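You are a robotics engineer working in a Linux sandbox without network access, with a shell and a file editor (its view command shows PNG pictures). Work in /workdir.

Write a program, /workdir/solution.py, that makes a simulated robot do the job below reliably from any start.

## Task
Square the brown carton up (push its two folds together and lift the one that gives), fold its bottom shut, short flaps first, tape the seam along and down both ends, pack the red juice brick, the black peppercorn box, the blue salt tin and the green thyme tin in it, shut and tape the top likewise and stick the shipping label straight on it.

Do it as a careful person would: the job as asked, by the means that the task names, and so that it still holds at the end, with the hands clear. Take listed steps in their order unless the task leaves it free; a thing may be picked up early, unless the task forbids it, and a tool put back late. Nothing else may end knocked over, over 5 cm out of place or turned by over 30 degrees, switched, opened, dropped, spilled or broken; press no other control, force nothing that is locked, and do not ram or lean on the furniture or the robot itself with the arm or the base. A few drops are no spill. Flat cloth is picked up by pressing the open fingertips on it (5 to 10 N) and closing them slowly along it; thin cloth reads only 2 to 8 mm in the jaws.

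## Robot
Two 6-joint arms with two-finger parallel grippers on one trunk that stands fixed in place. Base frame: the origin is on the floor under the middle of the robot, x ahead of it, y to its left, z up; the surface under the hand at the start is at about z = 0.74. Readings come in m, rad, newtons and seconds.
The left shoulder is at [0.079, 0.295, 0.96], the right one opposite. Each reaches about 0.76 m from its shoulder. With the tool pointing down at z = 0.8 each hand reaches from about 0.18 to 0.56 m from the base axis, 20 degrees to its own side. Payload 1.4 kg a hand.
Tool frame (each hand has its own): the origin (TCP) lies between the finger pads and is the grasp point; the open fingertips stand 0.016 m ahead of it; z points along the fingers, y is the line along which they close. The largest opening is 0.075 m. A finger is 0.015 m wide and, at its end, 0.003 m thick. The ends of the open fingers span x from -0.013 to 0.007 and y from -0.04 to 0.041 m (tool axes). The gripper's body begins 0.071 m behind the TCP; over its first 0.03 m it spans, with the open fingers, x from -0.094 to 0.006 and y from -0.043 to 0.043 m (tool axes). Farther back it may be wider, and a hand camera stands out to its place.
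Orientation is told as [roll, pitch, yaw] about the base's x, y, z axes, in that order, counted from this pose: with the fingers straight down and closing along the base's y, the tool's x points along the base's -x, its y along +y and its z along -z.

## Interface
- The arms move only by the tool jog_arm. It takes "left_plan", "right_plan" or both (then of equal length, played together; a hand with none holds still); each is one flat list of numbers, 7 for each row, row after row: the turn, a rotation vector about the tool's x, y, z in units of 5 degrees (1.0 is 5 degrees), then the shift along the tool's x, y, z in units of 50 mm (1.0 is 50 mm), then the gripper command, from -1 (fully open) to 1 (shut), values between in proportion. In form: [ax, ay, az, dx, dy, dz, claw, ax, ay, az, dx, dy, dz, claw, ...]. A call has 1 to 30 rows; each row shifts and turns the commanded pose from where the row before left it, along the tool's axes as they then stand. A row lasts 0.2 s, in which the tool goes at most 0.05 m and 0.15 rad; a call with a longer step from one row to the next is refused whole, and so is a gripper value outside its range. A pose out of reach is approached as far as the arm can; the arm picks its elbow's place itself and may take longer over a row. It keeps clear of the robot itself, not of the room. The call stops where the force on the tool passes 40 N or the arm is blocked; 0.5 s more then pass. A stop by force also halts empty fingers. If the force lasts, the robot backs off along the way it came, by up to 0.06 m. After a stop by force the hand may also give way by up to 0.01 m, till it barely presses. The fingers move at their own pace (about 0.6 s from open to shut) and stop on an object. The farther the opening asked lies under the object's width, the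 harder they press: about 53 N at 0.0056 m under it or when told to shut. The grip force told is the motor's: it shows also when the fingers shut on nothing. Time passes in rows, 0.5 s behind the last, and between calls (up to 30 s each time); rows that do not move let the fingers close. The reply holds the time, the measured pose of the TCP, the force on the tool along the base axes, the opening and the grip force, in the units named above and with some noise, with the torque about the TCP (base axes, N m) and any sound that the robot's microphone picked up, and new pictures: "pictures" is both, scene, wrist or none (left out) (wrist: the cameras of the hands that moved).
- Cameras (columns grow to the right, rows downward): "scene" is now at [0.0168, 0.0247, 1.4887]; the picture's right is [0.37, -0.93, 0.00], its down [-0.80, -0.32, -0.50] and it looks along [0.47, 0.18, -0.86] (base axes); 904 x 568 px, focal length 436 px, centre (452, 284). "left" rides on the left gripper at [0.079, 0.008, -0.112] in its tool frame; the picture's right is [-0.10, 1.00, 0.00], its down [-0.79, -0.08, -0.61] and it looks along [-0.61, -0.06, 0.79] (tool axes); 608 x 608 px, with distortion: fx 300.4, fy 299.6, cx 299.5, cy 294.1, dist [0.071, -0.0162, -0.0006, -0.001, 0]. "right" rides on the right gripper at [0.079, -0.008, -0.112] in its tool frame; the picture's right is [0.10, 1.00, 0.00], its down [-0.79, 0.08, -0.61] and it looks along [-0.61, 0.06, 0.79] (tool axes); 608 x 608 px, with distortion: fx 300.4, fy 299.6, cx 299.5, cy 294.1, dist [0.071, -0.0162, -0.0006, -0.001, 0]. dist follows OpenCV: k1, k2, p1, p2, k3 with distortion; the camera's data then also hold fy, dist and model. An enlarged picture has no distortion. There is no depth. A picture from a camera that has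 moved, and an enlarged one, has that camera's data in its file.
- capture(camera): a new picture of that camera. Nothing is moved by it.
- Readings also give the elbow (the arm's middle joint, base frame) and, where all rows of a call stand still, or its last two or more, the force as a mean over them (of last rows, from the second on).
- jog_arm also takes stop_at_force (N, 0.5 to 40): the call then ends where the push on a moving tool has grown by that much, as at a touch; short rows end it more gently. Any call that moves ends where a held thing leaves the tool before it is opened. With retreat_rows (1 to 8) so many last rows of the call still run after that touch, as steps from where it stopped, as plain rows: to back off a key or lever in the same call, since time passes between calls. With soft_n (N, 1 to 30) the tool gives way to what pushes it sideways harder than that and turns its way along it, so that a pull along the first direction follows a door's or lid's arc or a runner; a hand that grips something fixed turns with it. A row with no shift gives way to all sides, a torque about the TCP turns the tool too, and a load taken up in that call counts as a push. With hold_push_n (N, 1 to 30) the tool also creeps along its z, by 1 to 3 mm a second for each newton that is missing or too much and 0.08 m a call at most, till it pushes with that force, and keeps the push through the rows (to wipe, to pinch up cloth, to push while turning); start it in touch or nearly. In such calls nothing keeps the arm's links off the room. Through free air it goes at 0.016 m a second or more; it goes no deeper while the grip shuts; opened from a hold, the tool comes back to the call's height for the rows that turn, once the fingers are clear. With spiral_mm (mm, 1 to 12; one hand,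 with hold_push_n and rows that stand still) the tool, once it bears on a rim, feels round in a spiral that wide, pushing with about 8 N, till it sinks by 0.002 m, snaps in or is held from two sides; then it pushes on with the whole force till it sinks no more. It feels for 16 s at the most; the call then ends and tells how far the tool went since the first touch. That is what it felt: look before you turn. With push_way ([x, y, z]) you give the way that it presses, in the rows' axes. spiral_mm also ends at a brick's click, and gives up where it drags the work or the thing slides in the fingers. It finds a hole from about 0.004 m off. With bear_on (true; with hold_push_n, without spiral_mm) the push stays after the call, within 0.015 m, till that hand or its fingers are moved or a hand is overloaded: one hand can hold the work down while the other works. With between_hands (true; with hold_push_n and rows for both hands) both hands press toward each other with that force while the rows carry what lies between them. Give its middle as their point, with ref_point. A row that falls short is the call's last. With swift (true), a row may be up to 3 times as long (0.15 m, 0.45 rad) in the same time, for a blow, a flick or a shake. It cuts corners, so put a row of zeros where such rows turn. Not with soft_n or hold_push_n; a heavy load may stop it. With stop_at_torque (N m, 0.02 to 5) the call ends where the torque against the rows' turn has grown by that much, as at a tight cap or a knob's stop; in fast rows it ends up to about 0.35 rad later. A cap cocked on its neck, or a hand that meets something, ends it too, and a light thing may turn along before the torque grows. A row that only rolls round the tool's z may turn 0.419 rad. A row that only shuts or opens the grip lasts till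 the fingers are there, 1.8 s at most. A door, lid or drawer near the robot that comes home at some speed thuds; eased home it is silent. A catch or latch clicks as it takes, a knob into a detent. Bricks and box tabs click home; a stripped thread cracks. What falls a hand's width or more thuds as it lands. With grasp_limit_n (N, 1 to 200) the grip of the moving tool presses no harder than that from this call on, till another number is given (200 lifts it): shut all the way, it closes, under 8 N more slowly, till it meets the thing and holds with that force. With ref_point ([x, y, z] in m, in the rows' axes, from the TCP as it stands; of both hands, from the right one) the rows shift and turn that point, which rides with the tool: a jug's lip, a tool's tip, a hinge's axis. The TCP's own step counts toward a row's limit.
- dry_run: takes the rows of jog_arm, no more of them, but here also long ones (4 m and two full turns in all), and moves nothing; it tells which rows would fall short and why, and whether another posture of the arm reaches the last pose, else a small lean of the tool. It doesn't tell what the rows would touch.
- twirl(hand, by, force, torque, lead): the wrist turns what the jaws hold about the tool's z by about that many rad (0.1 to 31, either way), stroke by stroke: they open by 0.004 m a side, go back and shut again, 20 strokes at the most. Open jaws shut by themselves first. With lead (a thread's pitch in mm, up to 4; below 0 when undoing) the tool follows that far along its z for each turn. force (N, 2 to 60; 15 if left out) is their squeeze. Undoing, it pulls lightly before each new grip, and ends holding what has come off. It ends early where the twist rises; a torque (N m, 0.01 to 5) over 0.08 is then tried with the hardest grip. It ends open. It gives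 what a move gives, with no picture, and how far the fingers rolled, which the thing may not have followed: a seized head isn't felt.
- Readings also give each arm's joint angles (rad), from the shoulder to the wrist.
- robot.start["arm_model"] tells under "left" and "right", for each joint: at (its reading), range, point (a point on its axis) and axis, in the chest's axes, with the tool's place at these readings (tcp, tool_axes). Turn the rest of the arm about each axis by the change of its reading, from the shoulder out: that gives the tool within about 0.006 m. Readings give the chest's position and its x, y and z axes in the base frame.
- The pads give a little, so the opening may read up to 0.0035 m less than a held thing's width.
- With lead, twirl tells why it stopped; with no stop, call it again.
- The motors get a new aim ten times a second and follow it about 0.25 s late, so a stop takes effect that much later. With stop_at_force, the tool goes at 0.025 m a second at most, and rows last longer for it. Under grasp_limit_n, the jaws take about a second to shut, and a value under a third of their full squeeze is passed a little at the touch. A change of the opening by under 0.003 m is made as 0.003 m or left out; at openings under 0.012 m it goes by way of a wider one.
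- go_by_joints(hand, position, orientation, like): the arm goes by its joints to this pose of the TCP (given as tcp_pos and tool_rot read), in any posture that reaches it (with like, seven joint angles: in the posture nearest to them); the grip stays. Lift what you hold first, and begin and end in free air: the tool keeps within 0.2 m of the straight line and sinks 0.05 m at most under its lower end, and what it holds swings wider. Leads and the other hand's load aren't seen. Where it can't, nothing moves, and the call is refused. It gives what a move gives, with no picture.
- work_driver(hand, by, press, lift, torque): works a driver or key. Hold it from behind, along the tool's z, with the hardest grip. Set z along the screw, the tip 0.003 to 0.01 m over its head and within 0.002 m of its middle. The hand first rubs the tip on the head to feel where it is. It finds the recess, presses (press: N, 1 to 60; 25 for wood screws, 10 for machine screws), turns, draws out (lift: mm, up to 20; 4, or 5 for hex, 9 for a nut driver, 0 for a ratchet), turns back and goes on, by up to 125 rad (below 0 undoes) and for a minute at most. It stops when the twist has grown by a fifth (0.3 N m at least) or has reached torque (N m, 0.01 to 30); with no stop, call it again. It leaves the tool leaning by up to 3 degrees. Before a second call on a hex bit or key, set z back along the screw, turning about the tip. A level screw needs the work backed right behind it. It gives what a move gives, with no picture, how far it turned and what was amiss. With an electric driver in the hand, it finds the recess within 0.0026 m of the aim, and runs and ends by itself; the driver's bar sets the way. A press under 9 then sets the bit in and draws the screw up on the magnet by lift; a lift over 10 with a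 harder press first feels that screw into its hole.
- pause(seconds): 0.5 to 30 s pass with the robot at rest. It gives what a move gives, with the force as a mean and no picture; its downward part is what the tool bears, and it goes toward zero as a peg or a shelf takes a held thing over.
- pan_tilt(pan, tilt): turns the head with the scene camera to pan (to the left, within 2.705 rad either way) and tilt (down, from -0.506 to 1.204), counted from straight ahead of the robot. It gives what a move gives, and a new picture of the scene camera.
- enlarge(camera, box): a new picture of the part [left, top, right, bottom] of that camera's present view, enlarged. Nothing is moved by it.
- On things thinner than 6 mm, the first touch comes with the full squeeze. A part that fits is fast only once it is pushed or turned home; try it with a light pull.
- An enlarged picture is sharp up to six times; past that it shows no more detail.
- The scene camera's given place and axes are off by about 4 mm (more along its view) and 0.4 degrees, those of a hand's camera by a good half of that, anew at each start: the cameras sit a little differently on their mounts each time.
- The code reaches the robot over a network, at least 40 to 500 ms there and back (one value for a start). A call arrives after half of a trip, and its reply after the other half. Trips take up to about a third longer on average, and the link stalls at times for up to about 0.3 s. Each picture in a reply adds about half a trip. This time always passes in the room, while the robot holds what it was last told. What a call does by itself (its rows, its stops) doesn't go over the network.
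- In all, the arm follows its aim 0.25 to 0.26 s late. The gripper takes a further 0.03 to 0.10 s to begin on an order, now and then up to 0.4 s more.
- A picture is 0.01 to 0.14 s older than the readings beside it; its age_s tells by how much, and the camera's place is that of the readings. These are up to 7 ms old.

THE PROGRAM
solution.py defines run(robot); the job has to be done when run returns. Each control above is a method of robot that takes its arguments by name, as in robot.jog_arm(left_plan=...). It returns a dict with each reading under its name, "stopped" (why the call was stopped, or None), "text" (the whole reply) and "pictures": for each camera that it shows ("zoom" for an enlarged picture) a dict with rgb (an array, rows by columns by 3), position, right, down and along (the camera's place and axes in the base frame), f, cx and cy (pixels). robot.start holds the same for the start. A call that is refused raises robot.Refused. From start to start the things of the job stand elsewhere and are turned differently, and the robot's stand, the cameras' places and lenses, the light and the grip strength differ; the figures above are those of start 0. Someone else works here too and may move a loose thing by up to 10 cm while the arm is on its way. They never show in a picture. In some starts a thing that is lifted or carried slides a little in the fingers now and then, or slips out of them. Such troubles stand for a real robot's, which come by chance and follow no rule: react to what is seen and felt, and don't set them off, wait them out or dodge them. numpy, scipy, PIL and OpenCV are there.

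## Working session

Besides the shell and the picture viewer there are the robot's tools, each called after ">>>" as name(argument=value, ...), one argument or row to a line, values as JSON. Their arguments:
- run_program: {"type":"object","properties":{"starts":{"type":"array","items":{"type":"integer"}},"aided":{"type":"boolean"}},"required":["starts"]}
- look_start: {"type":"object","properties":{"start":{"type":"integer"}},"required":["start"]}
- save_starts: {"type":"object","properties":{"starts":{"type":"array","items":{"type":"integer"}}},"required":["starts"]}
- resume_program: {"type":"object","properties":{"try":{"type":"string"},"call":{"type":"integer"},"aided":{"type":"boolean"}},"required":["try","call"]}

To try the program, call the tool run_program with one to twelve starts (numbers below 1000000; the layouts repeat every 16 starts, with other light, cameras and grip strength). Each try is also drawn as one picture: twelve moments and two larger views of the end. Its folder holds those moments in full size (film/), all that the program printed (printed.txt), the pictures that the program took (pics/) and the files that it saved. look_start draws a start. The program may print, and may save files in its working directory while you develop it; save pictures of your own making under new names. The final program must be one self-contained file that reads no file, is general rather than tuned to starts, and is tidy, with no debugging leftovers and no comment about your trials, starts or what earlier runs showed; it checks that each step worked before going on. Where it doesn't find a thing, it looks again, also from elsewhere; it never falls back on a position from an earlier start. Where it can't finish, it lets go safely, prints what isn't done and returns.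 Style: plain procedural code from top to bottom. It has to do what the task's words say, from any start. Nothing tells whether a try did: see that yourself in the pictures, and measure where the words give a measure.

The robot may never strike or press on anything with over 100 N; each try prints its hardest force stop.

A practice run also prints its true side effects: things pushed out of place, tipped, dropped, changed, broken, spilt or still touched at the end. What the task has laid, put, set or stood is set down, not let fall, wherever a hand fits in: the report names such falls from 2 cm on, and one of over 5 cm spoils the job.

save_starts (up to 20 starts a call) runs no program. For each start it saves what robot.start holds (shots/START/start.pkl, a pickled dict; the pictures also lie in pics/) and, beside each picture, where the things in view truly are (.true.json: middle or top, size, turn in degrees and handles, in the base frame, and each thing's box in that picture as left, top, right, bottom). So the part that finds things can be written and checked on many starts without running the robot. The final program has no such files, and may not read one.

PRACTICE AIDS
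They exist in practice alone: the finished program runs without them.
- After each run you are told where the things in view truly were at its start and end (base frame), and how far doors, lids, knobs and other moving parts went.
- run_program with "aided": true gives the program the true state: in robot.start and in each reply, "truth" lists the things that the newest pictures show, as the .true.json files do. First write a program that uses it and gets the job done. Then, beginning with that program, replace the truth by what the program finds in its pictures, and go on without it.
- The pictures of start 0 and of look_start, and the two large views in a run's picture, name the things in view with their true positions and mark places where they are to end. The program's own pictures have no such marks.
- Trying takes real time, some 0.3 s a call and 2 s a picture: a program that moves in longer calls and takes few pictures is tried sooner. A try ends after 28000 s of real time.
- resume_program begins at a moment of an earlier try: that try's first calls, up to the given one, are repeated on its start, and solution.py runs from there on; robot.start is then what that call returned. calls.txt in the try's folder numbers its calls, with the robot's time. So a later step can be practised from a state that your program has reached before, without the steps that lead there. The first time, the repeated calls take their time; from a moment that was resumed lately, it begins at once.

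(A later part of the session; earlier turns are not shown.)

```bash
cd /workdir; wc -l src/*.py; cat b.sh; cat src/a_arm.py
```

```text
   305 src/a_arm.py
   134 src/b_see.py
   175 src/c_find.py
   260 src/d_square.py
    67 src/e_gun.py
   207 src/f_fold.py
    91 src/g_tape.py
   119 src/h_pack.py
    51 src/i_label.py
    37 src/j_run.py
    49 src/z_dev.py
  1495 total
# b.sh [last step] [run mark]
L=${1:-99}; [ $# -gt 0 ] && shift; python mk.py src/*.py "$@"; sed -i "s/^LAST = 99/LAST = $L/" solution.py; python -m pyflakes solution.py 2>/dev/null; python -c "import solution"
import itertools
import re
import cv2
import numpy as np
from scipy.spatial.transform import Rotation
HANDS = ('left', 'right')
OTHER = {'left': 'right', 'right': 'left'}
TABLE = 0.74
D = np.pi / 180
S = {}
class Failed(Exception): pass
def V(*a): return np.array(a, float)
X, Y, Z = np.eye(3)
DOWN = np.diag([-1., 1., -1.])
def norm(v): return np.linalg.norm(v, axis=-1)
def unit(v): return np.asarray(v, float) / norm(v)[..., None]
def expm(w): return cv2.Rodrigues(np.asarray(w, float))[0]
def logm(R): return Rotation.from_matrix(R).as_rotvec()
def rx(a): return expm(X * a)
def ry(a): return expm(Y * a)
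def rz(a): return expm(Z * a)
def wrap(a): return (a + np.pi) % (2 * np.pi) - np.pi
def heading(v): return np.arctan2(v[1], v[0])
def level(a): return V(np.cos(a), np.sin(a), 0)
def axes(z, x):
    z = unit(z); x = unit(np.asarray(x, float) - np.dot(x, z) * z)
    return np.column_stack([x, np.cross(z, x), z])
def frame(R, p):
    T = np.eye(4); T[:3, :3] = R; T[:3, 3] = p
    return T
def inv(T): return frame(T[:3, :3].T, -T[:3, :3].T @ T[:3, 3])
def at(T, *p): return np.asarray(p[0] if len(p) == 1 else p, float) @ T[:3, :3].T + T[:3, 3]
def shifted(T, d): return frame(T[:3, :3], T[:3, 3] + d)
def between(a, b, t): return frame(a[:3, :3] @ expm(logm(a[:3, :3].T @ b[:3, :3]) * t), a[:3, 3] + (b[:3, 3] - a[:3, 3]) * t)
# ---- the arms; a pose is the frame of the fingertips
BASE = {'left': V(0.06, 0.3, 0.96), 'right': V(0.06, -0.3, 0.96)}
UPPER, FORE, FORE_BEND, LINK = 0.264, np.hypot(0.245, 0.06), np.arctan2(0.06, 0.245), 0.074
TCP = V(0, 0, -0.016)
WRIST = V(-0.044, 0, -0.1823)
LOW = V(-2.58, -1.535, 0.035, -1.535, -1.535, -2.059)
HIGH = V(2.58, 2.059, 3.054, 1.535, 1.535, 2.059)
STIFF = V(80, 80, 80, 10, 10, 10)
SAG = 0.12
S['fix'] = {h: np.zeros(24) for h in HANDS}
def dot(a, b): return np.sum(a * b, -1)
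def ideal_joints(hand, T):
    T = np.asarray(T); x, z = T[..., :3, 0], T[..., :3, 2]
    w = T[..., :3, 3] + T[..., :3, :3] @ WRIST - BASE[hand]
    turn = np.arctan2(w[..., 1], w[..., 0])
    out = np.stack([np.cos(turn), np.sin(turn), 0 * turn], -1)
    swing = np.arcsin(np.clip(dot(z, np.cross(Z, out)), -1, 1))
    dip = np.arctan2(-z[..., 2], dot(z, out))
    r, h = dot(w, out) - 0.02 - LINK * np.cos(dip), w[..., 2] + LINK * np.sin(dip)
    d = np.hypot(r, h)
    bend = np.arccos(np.clip((d * d - UPPER ** 2 - FORE ** 2) / (2 * UPPER * FORE), -1, 1))
    shoulder = np.arctan2(r, h) - np.arctan2(FORE * np.sin(bend), UPPER + FORE * np.cos(bend))
    x0 = -np.sin(dip)[..., None] * out - np.cos(dip)[..., None] * Z
    q = np.stack([turn, shoulder, bend + FORE_BEND, wrap(dip + np.pi / 2 - shoulder - bend - FORE_BEND), swing, np.arctan2(dot(np.cross(x0, x), z), dot(x0, x))], -1)
    return q, d
def ideal_links(hand, q):
    q = np.asarray(q, float)[..., None]; c, s = np.cos, np.sin
    out = c(q[..., 0, :]) * X + s(q[..., 0, :]) * Y
    lean = lambda a: s(a) * out + c(a) * Z
    a = q[..., 1, :] + q[..., 2, :]; b = a + q[..., 3, :]
    shoulder = BASE[hand] + 0.02 * out
    elbow = shoulder + UPPER * lean(q[..., 1, :])
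    f = elbow + FORE * lean(a - FORE_BEND); w = f + LINK * lean(b)
    z = lean(b) * c(q[..., 4, :]) + np.cross(Z, out) * s(q[..., 4, :]); x0 = lean(b + np.pi / 2)
    x = x0 * c(q[..., 5, :]) + np.cross(z, x0) * s(q[..., 5, :])
    T = np.zeros(q.shape[:-2] + (4, 4)); T[..., 3, 3] = 1
    T[..., :3, :3] = np.stack([x, np.cross(z, x), z], -1); T[..., :3, 3] = w - T[..., :3, :3] @ WRIST
    balls = [shoulder + (elbow - shoulder) * t for t in (0.5, 0.75, 1)] + [f - t * lean(a) for t in (0.22, 0.16, 0.11, 0.055, 0)] + [w - 0.062 * x0, (w + f) / 2 - 0.03 * x0]
    return T, np.stack(balls, -2)
ARM_RADII = V(0.06, 0.06, 0.05, 0.08, 0.045, 0.042, 0.04, 0.044, 0.04, 0.034)
def nudge(x): return frame(expm(x[:3]), x[3:])
def slack(q, fix):
    """How far the joints truly stand from their readings: a fixed part and the sag under the arm's weight."""
    a = q[..., 1] + q[..., 2]; b = a + q[..., 3]
    wrist = 1.1 * np.sin(b); elbow = wrist + 4.4 * np.sin(a - FORE_BEND)
    load = np.stack([0 * a, elbow + 7.8 * np.sin(q[..., 1]), elbow, wrist, 0.43 * np.cos(b) * np.sin(q[..., 4]), 0 * a], -1)
    return fix[:6] + (SAG + fix[6:12]) * load / STIFF
def seat(hand, fix): return shifted(nudge(fix[12:18]), BASE[hand] - expm(fix[12:15]) @ BASE[hand])
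def links(hand, q, fix=None):
    """True poses for joint readings, and the middles of the balls that cover the arm."""
    fix = S['fix'][hand] if fix is None else fix; q = np.asarray(q, float)
    T, arm = ideal_links(hand, q + slack(q, fix)); B = seat(hand, fix)
    return B @ T, at(B, arm)
def fk(hand, q): return links(hand, q)[0]
def ik(hand, T):
    """Joint readings for true poses, and how far (rad) they keep from the arm's limits."""
    q, d = ideal_joints(hand, inv(seat(hand, S['fix'][hand])) @ np.asarray(T)); q = q - slack(q - slack(q, S['fix'][hand]), S['fix'][hand])
    return q, np.minimum(np.minimum(q - LOW, HIGH - q).min(-1), (UPPER + FORE - d) * 10)
FINGER = np.array([(0.002, 0.001, -0.003, 0.003), (-0.008, 0.001, -0.003, 0.003), (0.001, 0.002, -0.016, 0.004), (-0.014, 0.002, -0.016, 0.004), (0, 0.003, -0.031, 0.005), (-0.022, 0.003, -0.031, 0.005),
                   (-0.002, 0.007, -0.051, 0.008), (-0.02, 0.007, -0.051, 0.008), (-0.038, 0.007, -0.051, 0.008), (-0.058, 0.009, -0.066, 0.01), (-0.006, 0.014, -0.076, 0.014), (-0.04, 0.014, -0.076, 0.014), (-0.078, 0.012, -0.079, 0.013)])
PALM = np.array([(-0.044, 0, -0.182, 0.033), (-0.044, 0, -0.146, 0.031), (0.085, 0, -0.138, 0.02), (0.055, 0, -0.143, 0.013), (0.033, 0, -0.145, 0.012), (0.01, 0, -0.147, 0.012)]
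                + [(x, y, -0.103, 0.017) for x in (-0.078, -0.044, -0.01) for y in (-0.028, 0, 0.028)])
def hand_balls(width, held=None):
    one = FINGER + V(0, width / 2, 0, 0)
    return np.vstack([np.stack([one, one * V(1, -1, 1, 1)], 1).reshape(-1, 4), PALM] + ([] if held is None else [held]))
def balls(hand, q, width=None, fix=None):
    T, arm = links(hand, q, fix)
    b = hand_balls(S['width'][hand] if width is None else width, S['held'][hand])
    return np.concatenate([b[:, :3] @ np.swapaxes(T[..., :3, :3], -1, -2) + T[..., None, :3, 3], arm], -2), np.r_[b[:, 3], ARM_RADII]
def carry(hand, T, b): S['held'][hand] = None if b is None else np.column_stack([at(T, b[:, :3]), b[:, 3]])
def box(T, *size): return T, V(*size) / 2
def box_gap(b, P):
    d = np.abs((P - b[0][..., None, :3, 3]) @ b[0][..., :3, :3]) - b[1]
    return norm(np.maximum(d, 0)) + np.minimum(d.max(-1), 0)
# The robot keeps its arms out of this box, as they stand by their readings.
BODY = box(frame(np.eye(3), (0, 0, 0.8)), 0.318, 0.89, 0.19)
AS_READ = np.r_[np.zeros(6), np.full(6, -SAG), np.zeros(12)]
def gap(hand, q, width=None, touch=(), skip=(), tips=16, other=None, carton=None):
    """The least room (m) round the arm. The fingertips may touch the things in touch; those in skip don't count."""
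    P, r = balls(hand, q, width); least = np.full(P.shape[:-2], 1.0)
    for name, boxes in {**S['things'], **({'carton': carton} if carton else {})}.items():
        if name in skip: continue
        k = tips if name in touch else 0
        for b in boxes: least = np.minimum(least, (box_gap(b, P[..., k:, :]) - r[k:]).min(-1))
    if 'arm' not in skip:
        O, o = balls(OTHER[hand], np.reshape([joints(OTHER[hand]), S['aim'][OTHER[hand]]] if other is None else other, (-1, 6))); O, o = O.reshape(-1, 3), np.tile(o, len(O))
        d2 = dot(P, P)[..., None] + dot(O, O) - 2 * P @ O.T
        least = np.minimum(least, (np.sqrt(np.maximum(d2, 0)) - r[:, None] - o).min((-1, -2)) - 0.005)
    n = len(r) - len(ARM_RADII)
    own = norm(P[..., :n, None, :] - P[..., None, n:n + 3, :]) - r[:n, None] - 0.05; shoulders = norm(P[..., :n, None, :] - np.array(list(BASE.values()))) - r[:n, None] - 0.068
    return np.min([least, own.min((-1, -2)), shoulders.min((-1, -2)), (box_gap(BODY, balls(hand, q, width, AS_READ)[0]) - r).min(-1)], 0)
def jacobian(hand, q, point=V(0, 0, 0)):
    T = fk(hand, q + 1e-4 * np.vstack([np.zeros(6), np.eye(6)]))
    p = T[:, :3, 3] + T[:, :3, :3] @ point
    return np.hstack([p[1:] - p[0], logm(T[1:, :3, :3] @ T[0, :3, :3].T)]).T / 1e-4
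def give(hand, q, force, point=V(0, 0, 0)):
    """How far the soft joints yield while the hand pushes with this force, short of where the robot deems the arm blocked."""
    J = jacobian(hand, q, point)[:3]; yielded = J.T @ force / STIFF
    return yielded * min(1, 0.1 / (norm(J @ yielded) + 1e-9))
def droop(hand, Q):
    """How far the joints yield under what the hand holds."""
    return np.array([give(hand, q, *S['load'][hand]) if S['load'][hand] else 0 * q for q in Q])
def felt(hand, point=V(0, 0, 0)):
    q = joints(hand)
    return np.linalg.lstsq(jacobian(hand, q, point)[:3].T / STIFF[:, None], S['aim'][hand] - q, rcond=None)[0]
# ---- calls
def reading(hand):
    r = S['last']; R = Rotation.from_euler('xyz', r[hand + '_tool_rot']).as_matrix() @ DOWN
    return frame(R, r[hand + '_tcp_pos'] - R @ TCP)
def pose(hand): return fk(hand, joints(hand))
def tip(hand): return pose(hand)[:3, 3]
def joints(hand): return ideal_joints(hand, reading(hand))[0]
def opening(hand): return S['last'][hand + '_opening']
def begin(robot):
    S.update(robot=robot, last=robot.start, n=0, heard='', adrift=set(), held={h: None for h in HANDS}, load={h: None for h in HANDS}, taken={h: None for h in HANDS}, rng=np.random.default_rng(0), head=np.zeros(6), at={}, kind={}, taped=np.zeros(2, bool))
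    S['mount'] = {h: inv(reading(h)) @ camera_frame(robot.start['pictures'][h]) for h in HANDS if h in robot.start['pictures']}; S['size'] = 904, 568
    S['aim'], S['sent'] = [{h: joints(h) for h in HANDS} for _ in range(2)]
    S['width'] = {h: min(opening(h), 0.075) for h in HANDS}
    S['things'] = {'table': [box(frame(np.eye(3), (0.5, 0, TABLE - 0.1)), 3, 3, 0.2)], 'plate': [box(frame(np.eye(3), (0, 0, 0.87)), 0.314, 0.82, 0.05)],
                   'mast': [box(frame(np.eye(3), (-0.04, 0, 1.25)), 0.08, 0.08, 0.7)]}
def call(name, **kw):
    S['n'] += 1  # dev
    try: r = getattr(S['robot'], name)(**kw)
    except S['robot'].Refused as error: raise Failed('the robot refuses: %s' % error)
    if 'left_tcp_pos' in r: S['last'] = r
    S['heard'] += ' '.join(re.findall('heard:(.*)', r['text']))
    truth()  # dev
    return r
def note(hand, sent): S['sent'][hand] = sent; S['aim'][hand] = sent - droop(hand, [sent - droop(hand, [sent])[0]])[0]
def play(ways, speed=0.24, widths=None, rest=0, **kw):
    """Send the arms' aims through lists of joint angles of equal length."""
    S['width'].update(widths or {})
    ways = {h: np.vstack([S['sent'][h], np.clip(w + droop(h, w), LOW + V(0, 0, 0.4, 0, 0, 0) + 0.02, HIGH - 0.02)]) for h, w in ways.items()}
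    n = len(next(iter(ways.values()))); fine = np.linspace(0, n - 1, 8 * n - 7)
    along = lambda w, t: np.stack([np.interp(t, np.arange(n), c) for c in w.T], -1)
    cost = np.full(len(fine) - 1, 1e-6)
    for h, w in ways.items():
        Q = along(w, fine); T = fk(h, Q)
        turn = norm(logm(np.swapaxes(T[:-1, :3, :3], 1, 2) @ T[1:, :3, :3]))
        cost = np.max([cost, norm(np.diff(T[:, :3, 3] + T[:, :3, :3] @ TCP, axis=0)) / 0.2 / speed, turn / min(0.14, speed * 1.2), np.abs(np.diff(Q, axis=0)).max(1) / 0.2], 0)
    total = np.r_[0, np.cumsum(cost)]
    times = np.r_[np.interp(np.linspace(0, total[-1], int(np.ceil(total[-1] * 1.03)) + 1), total, fine), [n - 1] * rest]
    ways = {h: along(w, times) for h, w in ways.items()}
    for i in range(0, len(times) - 1, 30):
        plans = {}
        for h, w in ways.items():
            T = ideal_links(h, w[i:i + 31])[0] @ frame(np.eye(3), TCP); step = np.linalg.inv(T[:-1]) @ T[1:]
            claw = np.full(len(step), np.clip(1 - S['width'][h] / 0.0375, -1, 1))
            plans[h + '_plan'] = np.column_stack([logm(step[:, :3, :3]) / (5 * D), step[:, :3, 3] / 0.05, claw]).ravel().tolist()
        r = call('jog_arm', **plans, **kw)
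        for h, w in ways.items(): note(h, w[i:i + 31][-1])
        extra = [l for l in r['text'].split('\n') if not l.startswith(('t:', 'left_', 'right_', 'chest', 'head', 'stops so far', 'left joints', 'right joints'))]  # dev
        P('#%d t=%.1f' % (S['n'], r['t']), ' | '.join('%s p=%s F=%s o=%.4f' % (h[0], tip(h), np.round(felt(h), 1), opening(h)) for h in ways), *extra)  # dev
        if r['stopped'] or 'out of reach' in r['text']:
            P('!!', r['stopped'], *[(np.round(w[i], 2), np.round(w[min(i + int(re.search(r'row (\d+)', r['stopped'] or r['text'])[1]), len(w) - 1)], 2), np.round(joints(h), 2), r[h + '_joint angles']) for h, w in ways.items() if r['stopped']])  # dev
            bearing = {h: [S['aim'][h]] for h in HANDS if h not in ways and norm(felt(h)) > 3}
            row = min(i + int(re.search(r'row (\d+)', r['stopped'] or r['text'])[1]), len(times) - 1)
            for h in HANDS if r['stopped'] else ways: note(h, joints(h) if r['stopped'] else ways[h][row]); S['adrift'].add(h)
            P('   ft', *[S['last'][h + '_ft_force'] for h in HANDS])  # dev
            if 'left the tool' in r['text'] and all(S['held'][h] is None for h in ways):
                if bearing: play(bearing)
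                return play({h: w[row:] for h, w in ways.items()}, speed, **kw)
            short = re.search(r'short by ([\d.]+) m and ([\d.]+) rad', r['text'])
            if r['stopped'] or not short or float(short[1]) > 0.01 or float(short[2]) > 0.15: raise Failed(r['stopped'] or 'out of reach')
            return play({h: w[row + 1:] for h, w in ways.items()}, speed, **kw) if row + 1 < len(times) else r
    return r
def line(hand, poses, start=None, step=0.012):
    """Joint angles along straight lines through the poses."""
    way, a = [], fk(hand, S['aim'][hand]) if start is None else start
    for b in poses:
        n = int(max(norm(b[:3, 3] - a[:3, 3]) / step, norm(logm(a[:3, :3].T @ b[:3, :3])) / 0.08)) + 1
        way += [between(a, b, (k + 1) / n) for k in range(n)]; a = b
    q, m = ik(hand, way)
    if m.min() < 0: P('UNREACHABLE', hand, q[m.argmin()], m.min())  # dev
    return q
def go(hand, *poses, speed=0.1, width=None, **kw):
    return play({hand: line(hand, poses)}, speed, None if width is None else {hand: width}, **kw)
def jaws(hand, width, **kw): return play({hand: [S['aim'][hand]]}, widths={hand: width}, **kw)
def bear(hand, T, force=0 * Z, point=0 * Z):
    """The aims with which the hand stands at these poses while it pushes with these forces."""
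    q = ik(hand, np.reshape(T, (-1, 4, 4)))[0]
    return [a + give(hand, a, f, point) for a, f in zip(q, np.broadcast_to(force, (len(q), 3)))]
def push(hand, T, force, speed=0.06, point=0 * Z, **kw): return play({hand: bear(hand, T, force, point)}, speed, **kw)
def servo(hand, T, times=2, speed=0.06, limit=15):
    """Go to a pose, making up for what the joints lag, with no more than this force."""
    goal = ik(hand, T)[0]; off = S['aim'][hand] - joints(hand)
    for i in range(times):
        if i: off = S['aim'][hand] - goal + 0.9 * (goal - joints(hand))
        force = norm(np.linalg.lstsq(jacobian(hand, goal)[:3].T / STIFF[:, None], off, rcond=None)[0])
        play({hand: [goal + off * min(1, limit / (force + 1e-9))]}, speed)
def route(hand, a, b, room=0.025, **kw):
    """A free way through joint space from a to b; near its ends it may be as tight as they are."""
    ends = gap(hand, np.array([a, b]), **kw); rng = S['rng']
    def free(u, v):
        Q = np.linspace(u, v, int(np.abs(u - v).max() / 0.04) + 2)
        need = np.minimum(room, np.minimum(ends[0] - 0.002 + 0.05 * norm(Q - a), ends[1] - 0.002 + 0.05 * norm(Q - b)))
        return (gap(hand, Q, **kw) >= need).all()
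    if free(a, b): return [b]
    trees = [[(a, None)], [(b, None)]]
    def trace(node): return [] if node is None else trace(node[1]) + [node[0]]
    for k in range(1200):
        one, two = trees[k % 2], trees[1 - k % 2]
        goal = np.clip(a + (b - a) * rng.random() + rng.normal(size=6) * rng.choice([0.2, 0.5, 1.0]) + V(0, -0.2, 0, 0, 0, 0), LOW + V(0.1, 0.8, 0.7, 0.1, 0.3, 0.1), HIGH - V(0.1, 0.1, 0.3, 0.1, 0.3, 0.1))
        near = min(one, key=lambda n: norm(n[0] - goal)); q = near[0] + (goal - near[0]) * min(1, 0.5 / norm(goal - near[0]))
        if not free(near[0], q): continue
        one.append((q, near)); meet = min(two, key=lambda n: norm(n[0] - q))
        if free(q, meet[0]):
            way = trace(one[-1]) + trace(meet)[::-1]; way = way[::-1] if k % 2 else way
            for _ in range(30):
                way = [p for u, v in zip(way, way[1:]) for p in ([u, (u + v) / 2] if len(way) < 6 else [u])] + [b]
                i, j = sorted(rng.choice(len(way), 2, replace=False))
                if j > i + 1 and free(way[i], way[j]): way = way[:i + 1] + way[j:]
            return way[1:]
    if room > 0.005: return route(hand, a, b, room / 2.5, **kw)
    P('TROUBLE route', np.round(a, 2), np.round(b, 2), ends, why(hand, fk(hand, np.array([a, b])), 0.02, **kw), [f.name for f in __import__('traceback').extract_stack()[-5:-2]])  # dev
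    raise Failed('no free way for the %s hand' % hand)
def travel(hand, goal, width=None, speed=0.24, **kw):
    q = ik(hand, goal)[0] if np.ndim(goal) == 2 else goal
    wide = max(S['width'][hand], width or 0) if width is None or norm(q - S['aim'][hand]) < 0.8 else width
    play({hand: route(hand, S['aim'][hand], q, width=wide, **kw)}, speed, None if width is None else {hand: width})
    if hand in S['adrift']: settle(hand, S['sent'][hand]); S['adrift'].remove(hand)
def settle(hand, q):
    """Tell the robot outright where the hand is to stand, as rows only say how it moves."""
    T = ideal_links(hand, q)[0]; turn = Rotation.from_matrix(T[:3, :3] @ DOWN).as_euler('xyz')
    call('go_by_joints', hand=hand, position=at(T, TCP).tolist(), orientation=turn.tolist(), like=list(S['last'][hand + '_joint angles'])); note(hand, q)
    P('sync', hand, np.round(felt(hand), 1), S['last']['t'], S['last']['text'][:150])  # dev
def ways(make, *ranges):
    """The lists of poses that make gives for all settings, and a small price for those that come later in their ranges."""
    index = list(itertools.product(*[range(len(r)) for r in ranges]))
    WHICH.append([[r[i] for r, i in zip(ranges, k)] for k in index])  # dev
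    return np.array([make(*[r[i] for r, i in zip(ranges, k)]) for k in index]), np.sum(index, 1) * 3e-4, WHICH[-1]
def pick(hand, T, options, enough=0.02, **kw):
    """The best of these ways, laid into the frame T, and its room and reach as a share of enough."""
    poses = T @ options[0]; q, m = ik(hand, poses)
    score = np.minimum(m.min(1) * 0.1, (1.5 - np.abs(np.diff(q, axis=1)).max((1, 2), initial=0)) * 0.1); ok = score > 0
    if ok.any(): score[ok] = np.minimum(score[ok], gap(hand, q[ok], **kw).min(1))
    score = np.minimum(score, enough) - ~ok; k = (score - options[1]).argmax()
    if not S.get('quiet'): P('  chose', hand, options[2][k], round(score[k], 4), why(hand, poses[k], enough, **kw))  # dev
    return poses[k], score[k] / enough
def aim_axes(lean, toward, camera):
    """Fingers tilted by lean from straight down toward a heading, with the camera on the side of another heading."""
    return expm(level(toward - np.pi / 2) * lean) @ rz(camera + np.pi) @ DOWN
def tool(lean, toward, camera, *p):
    """A pose with the fingers tilted from straight down toward a heading, and the camera so far round from that heading, in degrees."""
    return frame(aim_axes(lean * D, toward * D, (toward + camera) * D), p[0] if len(p) == 1 else p)
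def place(x, y, turn): return frame(rz(turn), V(x, y, TABLE))
CORNERS = np.array(list(itertools.product((-1, 1), repeat=3)), float)
GRID = np.array(list(itertools.product(np.linspace(-1, 1, 7), np.linspace(-1, 1, 5), [0])))
def clearance(boxes, own='carton'):
    """The least room between these boards and the other things."""
    P = np.vstack([at(T, GRID * half) for T, half in boxes])
    others = [b for name, group in S['things'].items() if name != own for b in group[name == 'table':]]
    O = np.vstack([at(T, CORNERS * half) for T, half in others])
    return min([box_gap(b, P).min() for b in others] + [box_gap(b, O).min() for b in boxes])
def inside(P):
    """How far these points keep from the table's edges."""
    return (TOP[1][:2] - np.abs(at(inv(S['at']['table']), P)[..., :2])).min()
def search(rate, choices, prices):
    """The choice with the best rating less its price; a rating is 1 at most."""
    best = -np.inf, None
    quiet = S.get('quiet'); S['quiet'] = True  # dev
    for k in np.argsort(prices):
        if 1 - prices[k] <= best[0]: break
        worst = 1
        for r in rate(choices[k]):
            worst = min(worst, r)
            if worst - prices[k] <= best[0]: break
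        else: best = worst - prices[k], choices[k], worst
    S['quiet'] = quiet  # dev
    if not quiet: P('  search', np.round(best[2], 2), 'price %.2f' % (best[2] - best[0]))  # dev
    return best[1:]
```

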